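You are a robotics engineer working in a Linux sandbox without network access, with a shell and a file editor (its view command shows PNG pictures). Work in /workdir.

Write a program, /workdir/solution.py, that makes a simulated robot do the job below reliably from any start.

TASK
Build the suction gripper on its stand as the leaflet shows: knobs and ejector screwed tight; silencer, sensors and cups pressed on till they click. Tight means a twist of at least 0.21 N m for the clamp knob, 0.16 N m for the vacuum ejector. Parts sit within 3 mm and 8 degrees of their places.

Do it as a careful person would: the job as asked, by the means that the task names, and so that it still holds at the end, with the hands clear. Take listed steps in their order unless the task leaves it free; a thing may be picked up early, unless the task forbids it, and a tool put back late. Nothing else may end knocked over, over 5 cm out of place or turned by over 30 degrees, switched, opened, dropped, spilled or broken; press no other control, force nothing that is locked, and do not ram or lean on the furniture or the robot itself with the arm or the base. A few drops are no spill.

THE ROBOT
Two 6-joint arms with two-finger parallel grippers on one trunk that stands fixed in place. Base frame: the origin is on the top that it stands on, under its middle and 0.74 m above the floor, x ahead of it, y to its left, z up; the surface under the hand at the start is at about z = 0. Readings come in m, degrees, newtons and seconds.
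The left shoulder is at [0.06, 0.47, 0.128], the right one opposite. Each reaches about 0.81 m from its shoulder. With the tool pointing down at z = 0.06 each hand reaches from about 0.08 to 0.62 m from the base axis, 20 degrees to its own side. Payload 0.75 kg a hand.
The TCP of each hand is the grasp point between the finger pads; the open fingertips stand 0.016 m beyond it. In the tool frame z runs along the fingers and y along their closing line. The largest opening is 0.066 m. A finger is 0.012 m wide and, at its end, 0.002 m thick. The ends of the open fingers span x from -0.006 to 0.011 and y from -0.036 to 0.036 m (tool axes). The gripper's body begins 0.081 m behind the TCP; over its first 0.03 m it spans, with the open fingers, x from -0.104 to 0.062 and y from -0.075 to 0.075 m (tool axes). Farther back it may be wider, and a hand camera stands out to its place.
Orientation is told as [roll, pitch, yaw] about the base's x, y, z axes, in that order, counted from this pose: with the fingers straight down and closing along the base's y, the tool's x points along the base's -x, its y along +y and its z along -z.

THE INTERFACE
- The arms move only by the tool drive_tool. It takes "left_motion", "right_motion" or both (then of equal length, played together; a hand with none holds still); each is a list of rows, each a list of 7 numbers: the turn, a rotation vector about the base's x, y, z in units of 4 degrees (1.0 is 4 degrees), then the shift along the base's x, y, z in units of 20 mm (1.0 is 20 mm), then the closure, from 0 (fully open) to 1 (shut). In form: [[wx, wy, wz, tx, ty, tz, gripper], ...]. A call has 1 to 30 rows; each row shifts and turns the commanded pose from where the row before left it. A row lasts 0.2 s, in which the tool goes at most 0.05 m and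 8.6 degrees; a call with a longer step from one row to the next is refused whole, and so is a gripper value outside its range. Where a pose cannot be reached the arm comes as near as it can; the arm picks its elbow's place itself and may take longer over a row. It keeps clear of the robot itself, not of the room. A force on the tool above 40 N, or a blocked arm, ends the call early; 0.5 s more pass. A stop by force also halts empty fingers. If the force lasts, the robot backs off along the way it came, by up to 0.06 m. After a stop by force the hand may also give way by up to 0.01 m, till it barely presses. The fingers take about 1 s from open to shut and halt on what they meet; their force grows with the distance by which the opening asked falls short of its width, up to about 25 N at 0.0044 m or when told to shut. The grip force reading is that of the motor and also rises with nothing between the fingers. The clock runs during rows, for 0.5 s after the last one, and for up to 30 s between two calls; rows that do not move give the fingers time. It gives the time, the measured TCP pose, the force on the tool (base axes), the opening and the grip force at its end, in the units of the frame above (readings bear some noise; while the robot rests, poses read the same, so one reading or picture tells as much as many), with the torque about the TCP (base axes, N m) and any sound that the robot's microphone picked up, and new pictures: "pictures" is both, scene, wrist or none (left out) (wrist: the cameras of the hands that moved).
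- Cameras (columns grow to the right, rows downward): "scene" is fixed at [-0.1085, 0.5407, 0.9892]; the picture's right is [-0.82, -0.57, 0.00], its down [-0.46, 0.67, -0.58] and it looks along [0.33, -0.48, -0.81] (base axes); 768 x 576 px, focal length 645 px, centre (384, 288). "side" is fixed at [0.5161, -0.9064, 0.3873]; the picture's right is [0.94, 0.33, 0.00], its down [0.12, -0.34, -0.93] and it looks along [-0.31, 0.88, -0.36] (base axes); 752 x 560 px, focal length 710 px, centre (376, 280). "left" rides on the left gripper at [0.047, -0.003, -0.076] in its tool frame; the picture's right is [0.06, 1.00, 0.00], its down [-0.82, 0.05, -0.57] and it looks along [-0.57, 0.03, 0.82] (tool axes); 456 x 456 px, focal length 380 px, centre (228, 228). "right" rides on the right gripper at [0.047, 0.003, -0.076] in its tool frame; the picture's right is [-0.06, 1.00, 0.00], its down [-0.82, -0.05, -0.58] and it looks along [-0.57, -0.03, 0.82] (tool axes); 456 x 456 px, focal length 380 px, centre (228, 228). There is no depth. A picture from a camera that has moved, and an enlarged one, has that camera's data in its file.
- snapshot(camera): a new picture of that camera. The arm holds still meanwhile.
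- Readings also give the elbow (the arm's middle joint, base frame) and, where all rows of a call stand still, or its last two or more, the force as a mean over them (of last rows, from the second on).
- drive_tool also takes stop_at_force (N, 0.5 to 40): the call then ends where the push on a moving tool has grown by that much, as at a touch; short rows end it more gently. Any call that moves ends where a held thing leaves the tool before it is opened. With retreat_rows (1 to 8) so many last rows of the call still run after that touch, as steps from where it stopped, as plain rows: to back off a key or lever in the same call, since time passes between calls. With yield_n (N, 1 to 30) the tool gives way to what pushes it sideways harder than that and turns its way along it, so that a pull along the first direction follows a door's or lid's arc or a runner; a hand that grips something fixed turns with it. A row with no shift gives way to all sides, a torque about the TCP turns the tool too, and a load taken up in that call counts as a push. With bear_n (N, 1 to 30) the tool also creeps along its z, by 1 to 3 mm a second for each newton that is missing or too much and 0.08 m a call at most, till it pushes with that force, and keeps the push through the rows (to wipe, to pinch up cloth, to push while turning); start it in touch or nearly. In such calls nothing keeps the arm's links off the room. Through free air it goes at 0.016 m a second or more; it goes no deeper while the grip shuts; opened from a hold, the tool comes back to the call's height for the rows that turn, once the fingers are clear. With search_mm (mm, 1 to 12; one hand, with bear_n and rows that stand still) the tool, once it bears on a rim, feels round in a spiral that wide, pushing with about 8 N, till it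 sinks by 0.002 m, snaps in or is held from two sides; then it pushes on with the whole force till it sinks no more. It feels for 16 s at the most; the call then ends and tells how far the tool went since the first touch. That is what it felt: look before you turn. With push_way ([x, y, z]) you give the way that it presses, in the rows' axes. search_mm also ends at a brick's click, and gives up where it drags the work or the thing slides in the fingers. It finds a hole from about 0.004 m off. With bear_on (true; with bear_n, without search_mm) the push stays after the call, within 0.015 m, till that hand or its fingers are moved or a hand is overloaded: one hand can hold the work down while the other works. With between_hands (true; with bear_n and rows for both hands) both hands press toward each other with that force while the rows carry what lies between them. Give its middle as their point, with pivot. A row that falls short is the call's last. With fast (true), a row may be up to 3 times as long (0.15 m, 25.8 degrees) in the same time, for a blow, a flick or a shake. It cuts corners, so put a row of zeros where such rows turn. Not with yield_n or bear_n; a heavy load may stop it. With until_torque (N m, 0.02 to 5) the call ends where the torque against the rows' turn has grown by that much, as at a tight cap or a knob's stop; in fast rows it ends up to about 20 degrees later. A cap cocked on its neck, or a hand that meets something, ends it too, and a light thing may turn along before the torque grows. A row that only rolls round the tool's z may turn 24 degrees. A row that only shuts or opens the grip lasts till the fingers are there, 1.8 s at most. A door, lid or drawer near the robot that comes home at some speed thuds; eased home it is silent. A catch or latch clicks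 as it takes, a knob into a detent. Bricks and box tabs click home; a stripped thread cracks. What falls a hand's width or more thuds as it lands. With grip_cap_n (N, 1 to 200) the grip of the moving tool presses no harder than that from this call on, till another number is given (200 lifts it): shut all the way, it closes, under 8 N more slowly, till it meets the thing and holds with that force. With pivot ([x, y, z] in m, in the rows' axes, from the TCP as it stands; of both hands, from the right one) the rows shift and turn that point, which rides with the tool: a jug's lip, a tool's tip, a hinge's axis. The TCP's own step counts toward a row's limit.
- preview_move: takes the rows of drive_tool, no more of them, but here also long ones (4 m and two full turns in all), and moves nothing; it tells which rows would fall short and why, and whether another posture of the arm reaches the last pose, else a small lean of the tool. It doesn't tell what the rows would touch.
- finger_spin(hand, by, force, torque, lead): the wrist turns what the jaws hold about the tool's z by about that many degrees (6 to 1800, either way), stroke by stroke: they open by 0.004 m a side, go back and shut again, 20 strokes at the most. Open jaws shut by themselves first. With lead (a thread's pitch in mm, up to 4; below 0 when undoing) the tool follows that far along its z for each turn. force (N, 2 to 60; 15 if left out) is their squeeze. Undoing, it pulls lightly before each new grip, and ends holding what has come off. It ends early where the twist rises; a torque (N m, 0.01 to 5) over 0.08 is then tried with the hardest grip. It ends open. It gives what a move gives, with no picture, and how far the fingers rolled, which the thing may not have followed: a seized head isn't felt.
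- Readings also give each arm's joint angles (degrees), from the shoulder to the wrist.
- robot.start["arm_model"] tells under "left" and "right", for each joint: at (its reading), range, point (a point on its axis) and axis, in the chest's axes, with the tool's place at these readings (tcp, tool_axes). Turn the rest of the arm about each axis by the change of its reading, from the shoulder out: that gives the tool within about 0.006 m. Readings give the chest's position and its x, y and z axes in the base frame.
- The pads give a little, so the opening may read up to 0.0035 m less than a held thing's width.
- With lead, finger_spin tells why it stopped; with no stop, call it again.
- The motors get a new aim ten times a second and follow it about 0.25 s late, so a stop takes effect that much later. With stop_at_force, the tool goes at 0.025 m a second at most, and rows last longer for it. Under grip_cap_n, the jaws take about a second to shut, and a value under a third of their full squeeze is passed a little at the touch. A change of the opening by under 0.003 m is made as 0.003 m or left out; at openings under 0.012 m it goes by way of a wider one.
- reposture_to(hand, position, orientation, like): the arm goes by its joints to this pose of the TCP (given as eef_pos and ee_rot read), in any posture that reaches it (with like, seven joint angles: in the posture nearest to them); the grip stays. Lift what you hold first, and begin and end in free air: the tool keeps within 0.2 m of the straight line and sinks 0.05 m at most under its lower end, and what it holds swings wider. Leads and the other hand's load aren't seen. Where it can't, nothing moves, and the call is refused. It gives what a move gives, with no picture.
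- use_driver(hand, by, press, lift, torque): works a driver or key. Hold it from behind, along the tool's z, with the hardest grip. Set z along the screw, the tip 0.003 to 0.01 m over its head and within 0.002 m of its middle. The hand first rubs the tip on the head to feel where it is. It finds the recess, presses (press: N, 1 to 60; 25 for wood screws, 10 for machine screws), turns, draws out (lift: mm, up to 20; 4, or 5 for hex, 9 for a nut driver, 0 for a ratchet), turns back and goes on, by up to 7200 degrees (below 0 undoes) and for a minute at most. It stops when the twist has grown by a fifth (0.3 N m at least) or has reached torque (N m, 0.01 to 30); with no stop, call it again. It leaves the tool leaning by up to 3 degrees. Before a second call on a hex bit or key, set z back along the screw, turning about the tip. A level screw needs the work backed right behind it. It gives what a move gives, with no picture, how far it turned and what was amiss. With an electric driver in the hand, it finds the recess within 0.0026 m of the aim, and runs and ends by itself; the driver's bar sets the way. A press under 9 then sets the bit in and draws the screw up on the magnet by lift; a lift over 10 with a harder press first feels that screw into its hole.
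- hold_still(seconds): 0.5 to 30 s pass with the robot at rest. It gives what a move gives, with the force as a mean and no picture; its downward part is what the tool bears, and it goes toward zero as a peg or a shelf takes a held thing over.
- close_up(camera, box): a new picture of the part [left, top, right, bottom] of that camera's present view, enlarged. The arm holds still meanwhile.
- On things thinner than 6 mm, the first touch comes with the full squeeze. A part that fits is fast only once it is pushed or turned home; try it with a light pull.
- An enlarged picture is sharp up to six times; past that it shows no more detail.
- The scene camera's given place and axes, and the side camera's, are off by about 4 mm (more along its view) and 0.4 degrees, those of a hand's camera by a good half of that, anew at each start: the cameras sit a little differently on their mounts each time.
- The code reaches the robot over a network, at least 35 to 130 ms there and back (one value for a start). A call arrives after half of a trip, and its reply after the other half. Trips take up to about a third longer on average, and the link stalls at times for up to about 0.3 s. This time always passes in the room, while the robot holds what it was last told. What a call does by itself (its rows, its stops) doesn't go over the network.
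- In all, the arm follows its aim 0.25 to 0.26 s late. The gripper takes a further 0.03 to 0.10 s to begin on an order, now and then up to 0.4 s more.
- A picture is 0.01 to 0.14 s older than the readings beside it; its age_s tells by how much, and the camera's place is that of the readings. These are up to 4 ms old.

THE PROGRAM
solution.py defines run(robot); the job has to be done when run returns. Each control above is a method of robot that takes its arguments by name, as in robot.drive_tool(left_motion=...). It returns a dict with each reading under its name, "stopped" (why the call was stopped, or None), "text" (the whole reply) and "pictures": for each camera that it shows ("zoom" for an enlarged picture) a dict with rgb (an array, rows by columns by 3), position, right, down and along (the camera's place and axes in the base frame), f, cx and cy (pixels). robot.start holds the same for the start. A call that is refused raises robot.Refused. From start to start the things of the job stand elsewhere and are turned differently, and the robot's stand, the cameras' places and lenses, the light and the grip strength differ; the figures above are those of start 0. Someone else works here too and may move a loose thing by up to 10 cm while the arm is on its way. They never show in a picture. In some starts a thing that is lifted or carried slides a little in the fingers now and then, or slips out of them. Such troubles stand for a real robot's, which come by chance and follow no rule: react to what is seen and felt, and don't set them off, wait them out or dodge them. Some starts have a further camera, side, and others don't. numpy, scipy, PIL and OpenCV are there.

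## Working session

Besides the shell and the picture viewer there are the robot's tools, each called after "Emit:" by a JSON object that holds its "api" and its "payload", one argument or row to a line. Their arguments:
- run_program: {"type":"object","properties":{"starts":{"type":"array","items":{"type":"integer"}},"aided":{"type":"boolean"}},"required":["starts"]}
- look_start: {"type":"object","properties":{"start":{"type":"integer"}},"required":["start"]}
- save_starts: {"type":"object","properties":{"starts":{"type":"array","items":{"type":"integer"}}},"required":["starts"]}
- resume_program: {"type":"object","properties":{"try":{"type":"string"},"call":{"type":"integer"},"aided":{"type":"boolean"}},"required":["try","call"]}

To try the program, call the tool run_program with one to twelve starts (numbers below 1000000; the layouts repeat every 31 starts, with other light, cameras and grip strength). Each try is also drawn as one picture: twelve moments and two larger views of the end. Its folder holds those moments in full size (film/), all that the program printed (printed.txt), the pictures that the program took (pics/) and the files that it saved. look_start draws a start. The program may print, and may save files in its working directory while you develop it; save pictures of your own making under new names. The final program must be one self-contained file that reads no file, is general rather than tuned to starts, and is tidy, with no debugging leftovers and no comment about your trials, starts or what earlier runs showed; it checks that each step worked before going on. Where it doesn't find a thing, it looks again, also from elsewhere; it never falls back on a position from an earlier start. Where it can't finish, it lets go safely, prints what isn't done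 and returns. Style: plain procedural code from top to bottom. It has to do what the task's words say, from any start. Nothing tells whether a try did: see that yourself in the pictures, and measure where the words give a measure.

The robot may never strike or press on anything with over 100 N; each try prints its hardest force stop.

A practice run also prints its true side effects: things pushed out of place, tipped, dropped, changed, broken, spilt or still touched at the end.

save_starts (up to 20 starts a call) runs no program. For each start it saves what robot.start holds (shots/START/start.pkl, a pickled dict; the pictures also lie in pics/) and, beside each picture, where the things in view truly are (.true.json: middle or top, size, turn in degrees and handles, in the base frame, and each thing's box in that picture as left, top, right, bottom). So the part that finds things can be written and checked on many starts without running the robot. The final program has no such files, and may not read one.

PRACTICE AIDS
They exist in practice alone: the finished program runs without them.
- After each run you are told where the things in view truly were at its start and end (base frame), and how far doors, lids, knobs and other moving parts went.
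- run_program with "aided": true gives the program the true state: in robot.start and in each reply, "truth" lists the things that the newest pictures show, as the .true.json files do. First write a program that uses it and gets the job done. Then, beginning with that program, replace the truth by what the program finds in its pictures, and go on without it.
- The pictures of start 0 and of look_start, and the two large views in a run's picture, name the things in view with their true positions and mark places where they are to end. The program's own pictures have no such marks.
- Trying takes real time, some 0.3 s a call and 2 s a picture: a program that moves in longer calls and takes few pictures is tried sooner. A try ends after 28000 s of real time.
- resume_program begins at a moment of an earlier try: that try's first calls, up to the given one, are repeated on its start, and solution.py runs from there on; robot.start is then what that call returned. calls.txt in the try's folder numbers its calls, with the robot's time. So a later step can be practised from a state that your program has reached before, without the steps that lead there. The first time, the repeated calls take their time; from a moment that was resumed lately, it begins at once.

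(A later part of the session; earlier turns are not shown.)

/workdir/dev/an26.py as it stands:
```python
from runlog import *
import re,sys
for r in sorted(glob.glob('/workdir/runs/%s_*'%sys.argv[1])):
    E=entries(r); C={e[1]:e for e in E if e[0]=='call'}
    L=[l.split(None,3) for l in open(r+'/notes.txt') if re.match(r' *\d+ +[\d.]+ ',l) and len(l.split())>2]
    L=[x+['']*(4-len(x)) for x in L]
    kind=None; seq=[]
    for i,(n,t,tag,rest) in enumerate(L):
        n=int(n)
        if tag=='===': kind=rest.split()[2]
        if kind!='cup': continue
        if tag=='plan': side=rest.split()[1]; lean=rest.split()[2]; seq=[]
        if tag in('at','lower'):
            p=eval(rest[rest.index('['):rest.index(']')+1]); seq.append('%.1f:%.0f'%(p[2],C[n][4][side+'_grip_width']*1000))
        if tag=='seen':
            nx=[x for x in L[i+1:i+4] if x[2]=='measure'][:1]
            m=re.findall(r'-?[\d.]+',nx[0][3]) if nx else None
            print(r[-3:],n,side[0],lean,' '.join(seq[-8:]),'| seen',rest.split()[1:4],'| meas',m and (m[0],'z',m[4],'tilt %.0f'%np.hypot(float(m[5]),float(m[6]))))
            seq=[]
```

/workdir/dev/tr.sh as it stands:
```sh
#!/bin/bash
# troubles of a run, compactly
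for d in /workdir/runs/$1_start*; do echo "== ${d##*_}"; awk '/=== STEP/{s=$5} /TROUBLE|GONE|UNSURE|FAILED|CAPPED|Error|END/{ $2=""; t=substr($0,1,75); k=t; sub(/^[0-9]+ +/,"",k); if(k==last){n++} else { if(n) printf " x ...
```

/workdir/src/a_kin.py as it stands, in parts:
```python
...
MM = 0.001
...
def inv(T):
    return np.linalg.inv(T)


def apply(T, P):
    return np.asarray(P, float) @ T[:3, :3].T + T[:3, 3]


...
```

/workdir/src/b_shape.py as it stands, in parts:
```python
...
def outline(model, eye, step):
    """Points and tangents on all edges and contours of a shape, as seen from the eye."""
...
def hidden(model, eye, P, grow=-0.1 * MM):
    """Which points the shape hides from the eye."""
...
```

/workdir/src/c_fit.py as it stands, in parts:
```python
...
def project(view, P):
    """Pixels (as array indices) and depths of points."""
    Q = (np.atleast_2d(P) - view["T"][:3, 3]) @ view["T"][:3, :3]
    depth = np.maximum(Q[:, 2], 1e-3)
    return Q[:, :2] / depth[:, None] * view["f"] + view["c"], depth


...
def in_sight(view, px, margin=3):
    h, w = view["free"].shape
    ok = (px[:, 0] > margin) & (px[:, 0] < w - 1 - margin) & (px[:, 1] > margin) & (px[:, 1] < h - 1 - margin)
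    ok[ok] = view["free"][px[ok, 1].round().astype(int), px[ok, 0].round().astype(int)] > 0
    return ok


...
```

```bash
cd /workdir/dev; cat > ../tmp/patch1.py <<'E'
def seen_edges(view, model, T, others=(), gap=5):
    eye = apply(inv(T), view["T"][:3, 3])
    P, along = outline(model, eye, gap * np.linalg.norm(eye) / view["f"])
    end_on = abs(((P - eye) * along).sum(1)) > 0.94 * np.linalg.norm(P - eye, axis=1)
    keep = in_sight(view, project(view, apply(T, P))[0]) & ~end_on
    P, along = P[keep], along[keep]
    keep = ~hidden(model, eye, P)
    for other, place in others:
        back = inv(place)
        keep[keep] = ~hidden(other, apply(back, view["T"][:3, 3]), apply(back @ T, P[keep]), 0.7 * MM)
    return P[keep], along[keep]
E
PATCH=../tmp/patch1.py TAG=b python3 s3.py 026_start176 026_start158 026_start161 026_start178 026_start183 026_start185; for s in 183 185; do sed -n '/STEP 13 /,/STEP 14 /p' ../runs/026_start$s/notes.txt | grep "seat\|seen\|measure\|wobb" | cut -c1-110; done
```

```text
n 155 rms [0.63 0.67] p95 [1.3  1.34] max [1.94 1.86] scatter [0.3  0.26]
158 9 [[-1.1, 1.5], [-1.2, 1.3], [-0.3, 0.3]]
158 11 [[0.3, 1.9], [0.2, 1.4], [0.3, 1.3]]
158 15 [[0.0, -0.0], [1.1, 0.3], [1.3, 0.5], [1.6, 0.7]]
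158 16 [[0.0, -1.0], [0.0, -1.1], [0.0, -1.8]]
178 9 [[1.9, -0.7], [1.9, -0.5], [0.8, 0.1]]
178 11 [[-0.8, -1.0], [-0.4, -1.4], [0.5, -0.4]]
178 14 [[0.0, 0.0], [-0.0, -1.3], [0.2, -1.2], [-0.3, -1.4]]
183 13 [[-1.8, 0.9], [-0.0, 0.6], [0.1, 1.4]]
185 9 [[1.2, -0.7], [1.4, -0.6], [1.1, -0.5]]
185 13 [[-1.7, 1.3], [-1.7, 1.0], [-0.0, 1.4]]
 740 1219.6 seat 0.751 152 [-1.79, 0.85, -0.19] [-0.19, 0.03, 0.79]
 743 1222.3 seat 0.826 107 [-0.16, -0.13, -0.2] [-0.04, -0.0, 0.02]
 752 1229.1 seat 0.843 100 [-0.96, 0.72, -0.27] [0.0, 0.01, 0.41]
 752 1229.1 seen 0 1.675 0.425 0.521 0.032
 755 1232.8 measure cup 0.944 1.0 [0.56, -0.73, 0.52] [-1.33, 0.08, -0.0]
 757 1234.1 measure cup 0.901 1.0 [0.54, -0.97, 0.54] [-0.86, 0.14, 0.01]
 771 1252.6 measure cup 0.909 1.0 [0.6, -0.17, -0.6] [-0.2, 0.27, -0.0]
 670 1100.2 seat 0.753 159 [-1.67, 1.27, -0.23] [-0.24, -0.01, 0.23]
 673 1102.8 seat 0.876 104 [-0.13, -0.04, -0.15] [-0.01, 0.01, 0.03]
 682 1109.2 seat 0.84 99 [-0.34, 0.34, -0.21] [-0.02, 0.0, 0.21]
 682 1109.2 seen 0 0.51 0.827 2.867 0.032
 685 1112.6 measure cup 0.936 1.0 [0.32, -0.49, 0.74] [-0.24, 0.32, 0.0]
 687 1113.9 measure cup 0.907 1.0 [0.17, -0.47, 0.5] [-0.35, 0.07, -0.0]
 700 1130.8 measure cup 0.924 1.0 [0.49, -0.23, -0.75] [-0.4, -0.1, 0.0]
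```

```bash
cd /workdir/dev; python3 an26.py 026 | grep -v "^176" | awk -F'|' '{print substr($1,1,14) $2 $3}' | sed "s/'//g" | awk '{print}' | grep -v "0.03[0-9]\]" | head; for d in ../runs/026_*; do sed -n '/STEP 13 /,$p' $d/notes.txt | grep " seen " | awk -v d=${d: -3} '{printf "%s:%s z%.1f b%.1f w%.0f\n", d,$1,$6,$5,$8*1000}'; done | grep -v "w3[0-9]" | tr '\n' ';'; echo; bash tr.sh 026 2>/dev/null | head -0; cd ..; bash dev/tr.sh 026 | grep -v "^176\|^164" | cut -c1-170 | head -50
```

```text
158 785 l 15 9 seen [0.235, 0.453, 0.832]  meas (0.991, z, 0.37, tilt 0)
158 830 r 30 1 seen [1.186, 1.934, 2.941]  meas (0.974, z, 1.03, tilt 0)
158 877 r 15 1 seen [0.952, 0.973, 0.797]  meas (0.977, z, 0.54, tilt 1)
158 937 r 15 1 seen [1.574, 0.772, 0.489]  meas (0.979, z, 1.01, tilt 1)
161 733 l 0 11 seen [1.113, 0.638, 1.053]  meas (0.949, z, 0.53, tilt 2)
161 775 r 15 1 seen [0.683, 0.397, 1.815]  meas (0.981, z, 0.72, tilt 0)
161 813 r 0 11 seen [3.744, 2.855, 6.67]  meas (0.952, z, 0.52, tilt 1)
161 854 r 15 1 seen [0.782, 0.453, 0.428]  meas (0.98, z, 0.76, tilt 0)
173 688 r 15 9 seen [0.305, 1.009, 0.425]  meas (0.97, z, 1.13, tilt 1)
173 748 r 15 9 seen [0.464, -0.244, 1.691]  meas (0.904, z, 1.02, tilt 1)
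161:813 z2.9 b3.7 w28;176:741 z-0.0 b2.3 w21;176:808 z0.8 b3.0 w22;176:853 z-1.2 b2.0 w22;176:880 z2.4 b2.0 w21;176:1096 z-1.3 b2.4 w21;176:1119 z0.1 b0.5 w22;176:1245 z-3.3 b2.3 w22;176:1286 z0.3 b2.4 w21;176:1322 z-1.4 b2.2 w22;
== start158
 s1 98  TROUBLE the cross arm slipped out of the hand x2
 s5 349  TROUBLE the ejector slipped out of the hand
 s7 520  TROUBLE the sensor slipped out of the hand
 s16 956  END
== start161
 s16 873  END
== start164
 s0 80  TROUBLE the spine slipped out of the hand
 s6 408  TROUBLE no hand can take the silencer
 s6 522  TROUBLE no silencer is to be found x3
 s6 861  CAPPED
 s6 861  END
== start173
 s16 850  END
== start174
 s16 848  END
== start176
 s13 748  GONE x2
 s13 980  TROUBLE the cup does not go on its seat x2
 s13 1122  FAILED Traceback (most recent call last):
 s13 raise  %s could not be built in" % kind)
 s13 RuntimeError:  cup could not be built in
 s14 1200  TROUBLE the cup does not go on its seat
 s14 1252  GONE
 s14 1252  TROUBLE no hand can take the cup
 s14 1293  GONE x2
 s14 1412  TROUBLE the cup does not go on its seat
 s14 1412  CAPPED
 s14 1412  END
== start178
 s5 363  TROUBLE there is no clear way for the left arm
 s16 915  END
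== start181
 s16 833  END
== start182
 s16 848  END
== start183
 s16 900  END
== start184
 s16 872  END
== start185
 s16 859  END
```

```bash
cd /workdir; ls; wc -l src/*
```

```text
__pycache__
dev
pics
runs
shots
solution.py
src
src_bak_0130
src_bak_023
src_bak_024
src_bak_026
src_bak_0430
src_bak_0515
start0
tmp
     6 src/0_head.txt
   127 src/a_kin.py
   108 src/b_shape.py
   161 src/c_fit.py
    54 src/d_models.py
   104 src/e_parts.py
   103 src/f_room.py
   300 src/g_move.py
   242 src/h_look.py
   284 src/i_find.py
    94 src/j_survey.py
   286 src/k_plan.py
   211 src/l_pick.py
   340 src/m_seat.py
   131 src/n_main.py
    41 src/z_run.py
  2592 total
```

```bash
cd /workdir; cat src/n_main.py src/z_run.py
```

```text
# ---------------------------------------------------------------- the job

MISHAPS = (RuntimeError, ValueError, IndexError)


def hunt(kind):
    """Look round until a loose part of a kind is known: first where it was lost, then everywhere, ever closer."""
    for far in (0.3, 0.3, 0.24):
        search(SIDES, lambda: loose(kind), far)
        if loose(kind):
            return
        S["unseen"] = S["open_cells"].copy()
    raise RuntimeError("no %s is to be found" % kind)


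def find_hole():
    for part in loose("silencer"):
        if "hole" not in part:
            look_for_hole(part)


def carry_out(plan):
    """Take a plan's part, and set it down if the plan says so. True if it is now in the hand."""
    note('plan', plan["part"]["kind"], plan['side'], round(plan['hold'][0] / DEG), plan['hold'][2], round(plan['cost'], 2), 'spot' in plan and plan['spot'][:3, 3].round(3).tolist())
    if not pick_up(plan):
        S["failed"].append((*S["trying"], 1.5))
        return False
    if "spot" in plan:
        set_down(plan["side"], plan["spot"])
    return "spot" not in plan


def clear_site():
    """Move away the parts that lie where the gripper is to be built."""
    for _ in range(14):
        find_hole()
        plans = (plan_to_clear(part) for part in loose() if hemmed_in(part))
        plan = next((plan for plan in plans if plan), None)
        if not plan:
            return
        carry_out(plan)


def fetch(step):
    """Get a step's part into a hand that can build it in. Gives that hand."""
    kind, S["leeway"] = STEPS[step][0], 0.0
    for _ in range(12):
        if not loose(kind):
            hunt(kind)
        find_hole()
        plan = plan_for(step)
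        if plan and carry_out(plan):
            return plan["side"]
        if not plan and S["leeway"] > 2.5 * MM:
            for part in loose(kind):
                lose(part)
            raise RuntimeError("no hand can take the %s" % kind)
        S["leeway"] += 0 if plan else 1.5 * MM
    raise RuntimeError("the %s could not be picked up" % kind)


def put_aside(side):
    """Lay a held part on a free place of the table."""
    part = S["held"][side]
    kind, space = part["kind"], room(more=still_to_come())
    for tilts in (KINDS[kind]["rests"], [angle(part["in_hand"][:3, 2], -EZ)]):
        for spot in free_spots(part, [side])[:60:3]:
            for T in [T for tilt in tilts for T in lay_downs(kind, spot, tilt)]:
                if distance(space, apply(T, KINDS[kind]["skin"])) > 0.01 and put_as_held(side, alike(kind, T, part["in_hand"])):
                    return set_down(side, T)
    raise RuntimeError("there is no place to set the %s down" % kind)


def recover():
    """After a mishap: let go of a part that is on its seat, lay any other down, and get the hand clear."""
    side = S["busy"]
    part = S["held"][side]
    if part and part["seated"]:
        let_go(side, release_width(side))
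    elif part:
        follow(side, way_up(side, 0.035))
        put_aside(side)
    elif arm_gap(room(), side, S["q"][side] + S["offsets"][side], opening(side)) < 0.012:
        let_go(side, max(opening(side), 0.02))


def is_done(step):
    part = S["built"][step]
    if part["kind"] in PRESSED:
        return part["fast"]
    return sits(step) and (part["fast"] or part["kind"] not in SCREWED)


def work_on(step, mends):
    """Do the next thing that a step needs. Gives the view of its part after that."""
    if step == 0 and step not in S["built"]:
        clear_site()
    if step not in S["built"]:
        return put_on(fetch(step), step)
    if STEPS[step][0] in PRESSED and (sits(step) or mends % 3 and tilt_of(S["built"][step]["T"]) < CROOKED):
        return press_home(step)
    return put_on(take_again(step), step)


def build(step):
    """Do one step of the leaflet and check it, mending what went wrong. True if it is done for sure."""
    kind, mends, troubled = STEPS[step][0], 0, False
    for _ in range(12):
        try:
            if troubled:
                recover()
                view, troubled = None, False
            else:
                mends += step in S["built"]
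                view = work_on(step, mends)
            if step in S["built"] and not is_there(step, view):
                note('GONE')
                lose(S["built"].pop(step))
                mends = 0
            elif step in S["built"] and (is_done(step) or mends >= (5 if kind in PRESSED else 2)):
                done, part, seat = is_done(step), S["built"][step], seat_pose(step)
                part["T"] = seat @ pose(R=rot_z(spin_on(seat, part["T"])))
                return done
        except MISHAPS as trouble:
            note('TROUBLE', trouble)
            S["failed"].append((*S["trying"], 30 if "reach" in str(trouble) else 4))
            troubled = True
        checkpoint()
    raise RuntimeError("the %s could not be built in" % kind)


def attempt(action, *arguments):
    """What an action gives, or None after saying what stood in its way."""
    try:
        return action(*arguments)
    except MISHAPS as trouble:
        print("Trouble:", trouble)
        return None


def clear_hands():
    """Leave nothing in the hands and take both arms away from the work. True if that went well."""
    recover()
    for side in SIDES:
        park(side)
    return True


def build_all(done):
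    """Go through the leaflet kind by kind; a step that fails is tried once more before the next kind begins."""
    first_look()
    for kind in KINDS:
        steps = [step for step in range(len(STEPS)) if STEPS[step][0] == kind]
        for step in steps * 2:
            if step not in done and attempt(build, step):
                done.add(step)
            elif step not in done:
                attempt(clear_hands)
        if any(step not in S["built"] for step in steps):
            return


def run(robot):
    done = set()
    begin(robot)
    attempt(build_all, done)
    if not any(attempt(clear_hands) for _ in range(3)):
        print("The hands could not be taken clear.")
    missing = [STEPS[step][0] for step in range(len(STEPS)) if step not in done]
    print("Not done, or not confirmed: %s." % ", ".join(missing) if missing else "The gripper is built.")
```

```bash
cd /workdir; cat src/m_seat.py; cat tmp/patch1.py
```

```text
# ---------------------------------------------------------------- putting parts on their seats

PITCH = {"knob": 1.15 * MM, "ejector": 1.35 * MM}
TIGHT = {"knob": 0.21, "ejector": 0.16}
CROOKED = 12 * DEG
# To what height over its place a held part is lowered, and below what height it is past the rim (mm).
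SINK = {"spine": (0, 5), "cross arm": (1, 20), "knob": (5, 10.5), "ejector": (4, 8.5), "silencer": (0, 4.5),
        "sensor": (0, 6.5), "spring": (1.5, 23), "cup": (0, 4.5)}


def spin_on(seat, T):
    """How far a pose is turned about a seat's axis."""
    local = inv(seat) @ T
    return np.arctan2(local[1, 0] - local[0, 1], local[0, 0] + local[1, 1])


def carrier_of(step):
    """The shape and the pose of what a step's part goes on."""
    carrier = STEPS[step][1]
    if carrier is None:
        return STAND, S["stand"]
    return KINDS[S["built"][carrier]["kind"]]["model"], S["built"][carrier]["T"]


def sight_carrier(views, step):
    """Measure what a step's part goes on. Gives the seat's pose."""
    (model, T), seat = carrier_of(step), seat_pose(step)
    things = [thing for thing in in_the_way(views, model, T) if thing[1] is not T]
    prior = belief(seat[:3, 3], (1.5, 1.5, 0.5), (0.3, 0.3, 1.0))
    starts = [T] + [guess for _, guess in slide(views[0], model, T, 10, things)]
    rough = max((fit(views[:1], model, start, prior, things, mean=T) for start in starts), key=lambda f: f[1])[0]
    found, agree, count, _ = fit(views, model, rough, prior, things, (5, 3, 2, 1.5, 1.5), T)
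    note('seat', agree, count, ((found @ inv(T) @ seat)[:3, 3] - seat[:3, 3]) * 1000, rotvec(found @ inv(T)) / DEG)
    if agree < 0.45 or count < 25:
        return seat
    if agree > 0.6 and STEPS[step][1] is not None:
        S["built"][STEPS[step][1]]["T"] = pose((*found[:2, 3], T[2, 3]), rot_z(spin_on(pose(), found)))
    return found @ inv(T) @ seat


def sight_seat(view, side, step):
    """Measure the held part and its seat in the same pictures. Gives the seat's pose."""
    part, seat = S["held"][side], seat_pose(step)
    K = KINDS[part["kind"]]
    views = [view]
    if not K["spins"]:
        views.append(zoom(view, np.vstack([apply(part["T"], K["skin"]), apply(seat, K["skin"] * [1, 1, 0.4])])))
    feel(views, side)
    return sight_carrier(views, step)


def aligned(kind, seat, T):
    """The pose on a seat that is nearest to a part's pose."""
    spin = spin_on(seat, T)
    return seat @ pose(R=rot_z(np.round(spin / np.pi) * np.pi if KINDS[kind]["spins"] else spin))


def over_seat(side, seat, height):
    """The tool's pose that holds its part so high over a seat."""
    part = S["held"][side]
    return shifted(aligned(part["kind"], seat, part["T"]), height * seat[:3, 2]) @ inv(part["in_hand"])


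def off_seat(part, seat):
    """How far a part is beside and above a seat."""
    x, y, z = apply(inv(seat), part["T"][:3, 3])
    return np.hypot(x, y), z


def over_rim(side, seat):
    """How far the held part still is from being past its seat's rim. A cup that stays squashed has to sink deeper."""
    part = S["held"][side]
    return off_seat(part, seat)[1] - SINK[part["kind"]][1] * MM + (0.002 if roundness(side) < 0.8 else 0)


def bring_over(side, step):
    """Carry the held part to over its seat. Gives the seat's pose."""
    part = S["held"][side]
    kind, entry = part["kind"], KINDS[part["kind"]]["entry"]
    put = put_as_held(side, turned(kind, seat_pose(step)), entry + 0.025)
    if not put:
        raise RuntimeError("the %s does not lie right in the hand" % kind)
    S["trying"] = side, put[1] @ inv(part["in_hand"])
    view = view_from(side, shifted(S["trying"][1], (entry + 0.025) * EZ))
    if len(seen_edges(view, *carrier_of(step), [placed_shape(part)])[0]) < 45:
        aside = shifted(S["at"][side], 0.02 * unit(S["at"][side][:3, 0] * [1, 1, 0]))
        q = reach(side, aside, 0)
        if q is not None and arm_gap(room(), side, q, opening(side)) > 0.004:
            sight_seat(view_after(side, line(side, S["at"][side], aside)), side, step)
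            view = view_after(side, line(side, S["at"][side], over_seat(side, seat_pose(step), entry + 0.025)))
    seat = sight_seat(view, side, step)
    straight(side, over_seat(side, seat, entry + 0.012), 0.006)
    return seat


def line_up(side, seat):
    """Sink the held part to just over a seat in short steps, correcting its place on the way.
    False if something holds the hand up before that."""
    part = S["held"][side]
    entry = KINDS[part["kind"]]["entry"]
    for height in (0.004, 0.0028, 0.002, 0.0015):
        straight(side, over_seat(side, seat, min(entry + height, off_seat(part, seat)[1])), 0.003)
        beside, above = off_seat(part, seat)
        note('at', height * 1000, apply(inv(seat), part["T"][:3, 3]) * 1000, tilt_of(inv(seat) @ part["T"]) / DEG, bearing(side))
        if above < entry + 0.0005 or beside < 0.6 * MM and above < entry + 0.004:
            break
    return above < entry + 0.005


def rise_from(side, seat, asked):
    """Lift the held part clear of a seat, on which it may be pressing since a lower height was asked for."""
    part = S["held"][side]
    clear = max(KINDS[part["kind"]]["entry"] + 0.007, off_seat(part, seat)[1] + 0.005)
    for _ in range(4):
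        follow(side, way_up(side, clear - asked))
        asked = off_seat(part, seat)[1]
        if asked > clear - 0.003:
            return


def lower(side, seat):
    """Lower the held part along its seat's axis in short steps, till it is down or something bears it.
    Gives the last height asked for."""
    part = S["held"][side]
    entry, (last, caught) = KINDS[part["kind"]]["entry"], np.array(SINK[part["kind"]]) * MM
    second = entry - 0.0065
    for height in (entry - 0.003, *np.linspace(second, last, 2 + int((second - last) / 0.008))):
        beside, above = off_seat(part, seat)
        if above > height:
            down = shifted(S["at"][side], (height - above) * seat[:3, 2])
            straight(side, down if beside < 0.7 * MM else over_seat(side, seat, height), 0.003)
            note('lower', height * 1000, apply(inv(seat), part["T"][:3, 3]) * 1000, np.array(S["reply"][side + "_force"]))
            above = off_seat(part, seat)[1]
            if above > max(caught, height + 0.004) or above > height + 0.0012 and bearing(side) > 9:
                break
    return height


def slip_on(side, step):
    """Get the held part onto its seat. Where it catches on the rim, it is lifted and tried a little to one side.
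    Gives the seat's pose."""
    part = S["held"][side]
    kind, entry = part["kind"], KINDS[part["kind"]]["entry"]
    if S["built"].pop(step, None):
        part["seated"] = False
        follow(side, way_up(side, entry + 0.012 - off_seat(part, seat_pose(step))[1]))
    seat, held_up = bring_over(side, step), 0
    for attempt in range(8):
        seat = sight_seat(view_after(side, line(side, S["at"][side], over_seat(side, seat, entry + 0.006), 0.003)), side, step)
        if tilt_of(part["T"]) > 5 * DEG:
            seat = bring_over(side, step)
            continue
        aim = shifted(seat, 0.4 * MM * np.sqrt(attempt) * rot_z(2.4 * attempt)[0])
        if not line_up(side, aim):
            rise_from(side, seat, entry)
            held_up += 1
            if held_up == 2:
                break
            continue
        asked = lower(side, aim)
        if over_rim(side, seat) > 0 and off_seat(part, seat)[1] < entry + 0.003 and not KINDS[kind]["spins"]:
            wobble(side, part["in_hand"][:3, 3])
            note('wobbled', apply(inv(seat), part["T"][:3, 3]) * 1000)
            if over_rim(side, seat) < 0.001:
                asked = lower(side, seat)
        if over_rim(side, seat) > 0 and attempt % 4 == 3 and kind not in (*PRESSED, "spring"):
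            feel_round(side, -seat[:3, 2])
        if over_rim(side, seat) < 0:
            seat = sight_seat(snap(side), side, step)
            note('seen', attempt, *(1000 * np.array(off_seat(part, seat))), tilt_of(inv(seat) @ part["T"]) / DEG, opening(side))
            if over_rim(side, seat) < 0 and off_seat(part, seat)[0] < 0.005 and tilt_of(part["T"]) < CROOKED:
                part["seated"], S["built"][step] = True, part
                return seat
        rise_from(side, seat, asked)
    raise RuntimeError("the %s does not go on its seat" % kind)


def screw(side, seat):
    """Turn the held part down its thread, stroke by stroke; the last turn is a slow one. True once it is tight."""
    part = S["held"][side]
    kind, height, snug = part["kind"], off_seat(part, seat)[1], False
    for _ in range(13):
        if not snug:
            by, snug = roll(side, 162 * DEG - S["q"][side][5], until_torque=0.12)
            snug = snug or twist(side) > 0.17
            height = max(height - PITCH[kind] * by / (2 * np.pi), 0)
            note('roll', by / DEG, height * 1000, apply(inv(seat), part["T"][:3, 3]) * 1000, opening(side) * 1000, twist(side))
        grip(side, KINDS[kind]["width"] + 0.014)
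        roll(side, -60 * DEG * ((S["q"][side][5] + 162 * DEG) // (60 * DEG)))
        note('back', apply(inv(seat), part["T"][:3, 3]) * 1000)
        settle(side, over_seat(side, seat, height), 1.2 * MM, tries=3)
        grip(side, 0)
        if snug:
            by, stopped = roll(side, 30 * DEG, 1.5 * DEG, until_torque=1.4 * TIGHT[kind])
            note('tighten', by / DEG, stopped, opening(side) * 1000, twist(side))
            if stopped or twist(side) > TIGHT[kind] + 0.04:
                return True
            snug = twist(side) > 0.12
    return False


def put_on(side, step):
    """Put the held part on its seat, screw it tight if it has a thread, and let go. Gives the view after that."""
    part = S["held"][side]
    snaps, seat = S["snaps"], seat_pose(step)
    on_thread = part["seated"] and part["kind"] in SCREWED and over_rim(side, seat) < 0
    seat = sight_seat(snap(side), side, step) if on_thread else slip_on(side, step)
    part["fast"] = screw(side, seat) if part["kind"] in SCREWED else S["snaps"] > snaps
    return let_go(side, release_width(side))


# ---------------------------------------------------------------- checking and pressing home

def fit_crooked(views, kind, seat, others):
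    """Fit a part that hangs crooked on the rim of its seat. Gives its pose and how well the pictures agree."""
    model, entry = KINDS[kind]["model"], KINDS[kind]["entry"]
    pivot, raised_by = apply(seat, entry * EZ), 0.4 * entry * EZ
    prior = belief(pivot, (2, 2, 3), 12)
    starts = [nudged(shifted(seat, raised_by), pivot, np.r_[0, 0, 0, lean * DEG * rot_z(a * DEG)[0]])
              for lean, step in ((15, 60), (32, 45)) for a in range(0, 360, step)]
    fits = [fit(views[:1], model, start, prior, others, (8, 5, 3, 2, 1.2)) for start in starts]
    rough = max(fits, key=lambda f: f[1])[0]
    return fit(views, model, rough, prior, others, (5, 3, 2, 1.5, 1.5))[:2]


def measure(view, step):
    """Fit a built-in part to a view. True if it is seen on its seat, False if it is missing, None if that is unclear."""
    part = S["built"][step]
    kind, K = part["kind"], KINDS[part["kind"]]
    seat = aligned(kind, seat_pose(step), part["T"])
    others = in_the_way([view], K["model"], seat, [part])
    survey_maps(view)
    whole = dict(view, bench=view["free"] > 0)
    if showing(whole, kind, seat, others)[0] < 0.25:
        return None
    reach_of = np.vstack([apply(shifted(seat, rise * EZ), K["skin"]) for rise in (0, K["entry"] / 2)])
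    views = [view] if K["spins"] else [view, zoom(view, reach_of, 20)]
    prior = belief(seat[:3, 3], (1.5, 1.5, 6), 1.5 if K["spins"] else 4)
    fits = []
    for spin in range(0, 60, 10) if kind == "knob" else (0,):
        mean = seat @ pose(R=rot_z(spin * DEG))
        fits += [(fit(views[:1], K["model"], shifted(mean, rise * EZ), prior, others, mean=mean), rise, mean)
                 for rise in np.arange(0, K["entry"] + 0.002, 0.004)[:3 if kind == "knob" else None]]
    (T, *_), _, mean = max(fits, key=lambda f: f[0][1] - 4 * f[1])
    T, agree = fit(views, K["model"], T, prior, others, (5, 3, 2, 1.5, 1.5), mean)[:2]
    if agree < 0.6 and kind in PRESSED and showing(whole, kind, T, others)[1] > 0.3:
        crooked = fit_crooked(views, kind, seat, others)
        T, agree = crooked if crooked[1] > max(agree + 0.15, 0.5) else (T, agree)
    colour = showing(whole, kind, T, others)[1]
    note('measure', kind, agree, colour, apply(inv(seat), T[:3, 3]) * 1000, rotvec(inv(seat) @ T) / DEG)
    if colour > 0.5 and K["colour"] not in PLAIN:
        if agree < 0.3:
            return None
    elif agree < (0.65 if colour < 0.15 else 0.5):
        return False
    part["T"] = T if not K["spins"] or seat[:3, 0] @ seat_pose(step)[:3, 0] > 0 else T @ pose(R=rot_z(np.pi))
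    return True


def is_there(step, view):
    """Whether a built-in part is on its seat, by the given view or by others from round about."""
    part, side = S["built"][step], S["busy"]
    verdicts = [measure(view, step) if view else None]
    for side, quarter in [(s, k) for s in (side, other_side(side)) for k in (0, 2, 1, 3)]:
        if verdicts[-1] or verdicts.count(False) >= 3 or part["fast"] and view:
            break
        view = look(side, middle(part), (0.17, 0.21), (90 * quarter + np.array([0, 20, -20])) * DEG, (0.3, 0, 0.55))
        verdicts.append(view and measure(view, step))
    return bool(verdicts[-1]) or part["fast"] or False not in verdicts


def sits(step):
    part, seat = S["built"][step], seat_pose(step)
    beside, above = off_seat(part, seat)
    return above < (0.007 if part["kind"] == "spring" else 0.0025) and beside < 0.0035 and tilt_of(part["T"]) < 6 * DEG


def top_of(part):
    return apply(part["T"], KINDS[part["kind"]]["skin"][:, 2].max() * EZ)


def press_pose(part, width):
    """The handiest way to set the fingertips on a part's top: the hand, its pose and the point of it that touches."""
    space, top, options = room(part), top_of(part), []
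    for side in SIDES:
        for lean, across in ((0, 3.8), (12, 9), (-12, -1.4), (25, 9), (-25, -1.4), (38, 9), (-38, -1.4)):
            tip = np.array([across * MM, 0, 0.016])
            for yaw in ALL_ROUND:
                T = tool_pose((0, 0, 0), yaw, lean * DEG)
                T[:3, 3] = top - T[:3, :3] @ tip
                found = hand_cost(space, side, T, [width], top[2] - 0.01, HOVER)
                if found:
                    swing_by = np.linalg.norm(rotvec(T @ inv(S["at"][side]))) if side == S["busy"] else 3
                    options.append((found[0] + abs(lean) / 8 + 0.25 * swing_by, side, T, tip))
    if not options:
        raise RuntimeError("no hand can press on the %s" % part["kind"])
    return min(options, key=lambda o: o[0])[1:]


def press_home(step):
    """Press a part down with the fingertips till it clicks. Gives the view after that."""
    part, snaps = S["built"][step], S["snaps"]
    width = 0.016 if part["kind"] == "cup" else 0.003
    side, T, tip = press_pose(part, width)
    S["trying"] = side, T.copy()
    view = view_from(side, backed(T, 0.05))
    if measure(view, step) is False or tilt_of(part["T"]) > CROOKED:
        return view
    T[:3, 3] = top_of(part) - T[:3, :3] @ tip
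    grip(side, width)
    straight(side, shifted(T, 0.012 * EZ))
    settle(side, shifted(T, 0.004 * EZ), 0.9 * MM, tip, 3)
    straight(side, shifted(T, -0.001 * EZ), 0.003)
    note('touch', side, 180 - round(tilt_of(T) / DEG), miss(side, T, tip) * 1000, np.array(S["reply"][side + "_force"]))
    press(side, tip, -EZ, range(12, 50, 4))
    part["fast"] = S["snaps"] > snaps
    if not part["fast"]:
        S["failed"].append((*S["trying"], 4))
    follow(side, way_up(side, 0.015))
    set_opening(side, OPEN)
    return view_after(side, line(side, S["at"][side], backed(T, 0.055)))


def take_again(step):
    """Take hold of a part that is on its seat. Gives the hand."""
    part = S["built"][step]
    plan = best_way(room(), part["kind"], part["T"], finishes(step))
    if not plan:
        raise RuntimeError("no hand can take the %s again" % part["kind"])
    side, in_hand = plan["side"], plan["in_hand"]
    before = levelled(part["kind"], part["T"])
    S["trying"] = side, before @ inv(in_hand)
    measure(view_from(side, backed(before @ inv(in_hand), 0.05)), step)
    period = np.pi if KINDS[part["kind"]]["spins"] else np.pi / 3 if part["kind"] == "knob" else 1e-3
    part["T"] = part["T"] @ pose(R=rot_z(np.round(spin_on(part["T"], before) / period) * period))
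    grip(side, plan["width"])
    if not close_on(side, part, in_hand, plan["width"]):
        raise RuntimeError("the %s could not be taken again" % part["kind"])
    return side
def seen_edges(view, model, T, others=(), gap=5):
    eye = apply(inv(T), view["T"][:3, 3])
    P, along = outline(model, eye, gap * np.linalg.norm(eye) / view["f"])
    end_on = abs(((P - eye) * along).sum(1)) > 0.94 * np.linalg.norm(P - eye, axis=1)
    keep = in_sight(view, project(view, apply(T, P))[0]) & ~end_on
    P, along = P[keep], along[keep]
    keep = ~hidden(model, eye, P)
    for other, place in others:
        back = inv(place)
        keep[keep] = ~hidden(other, apply(back, view["T"][:3, 3]), apply(back @ T, P[keep]), 0.7 * MM)
    return P[keep], along[keep]
```

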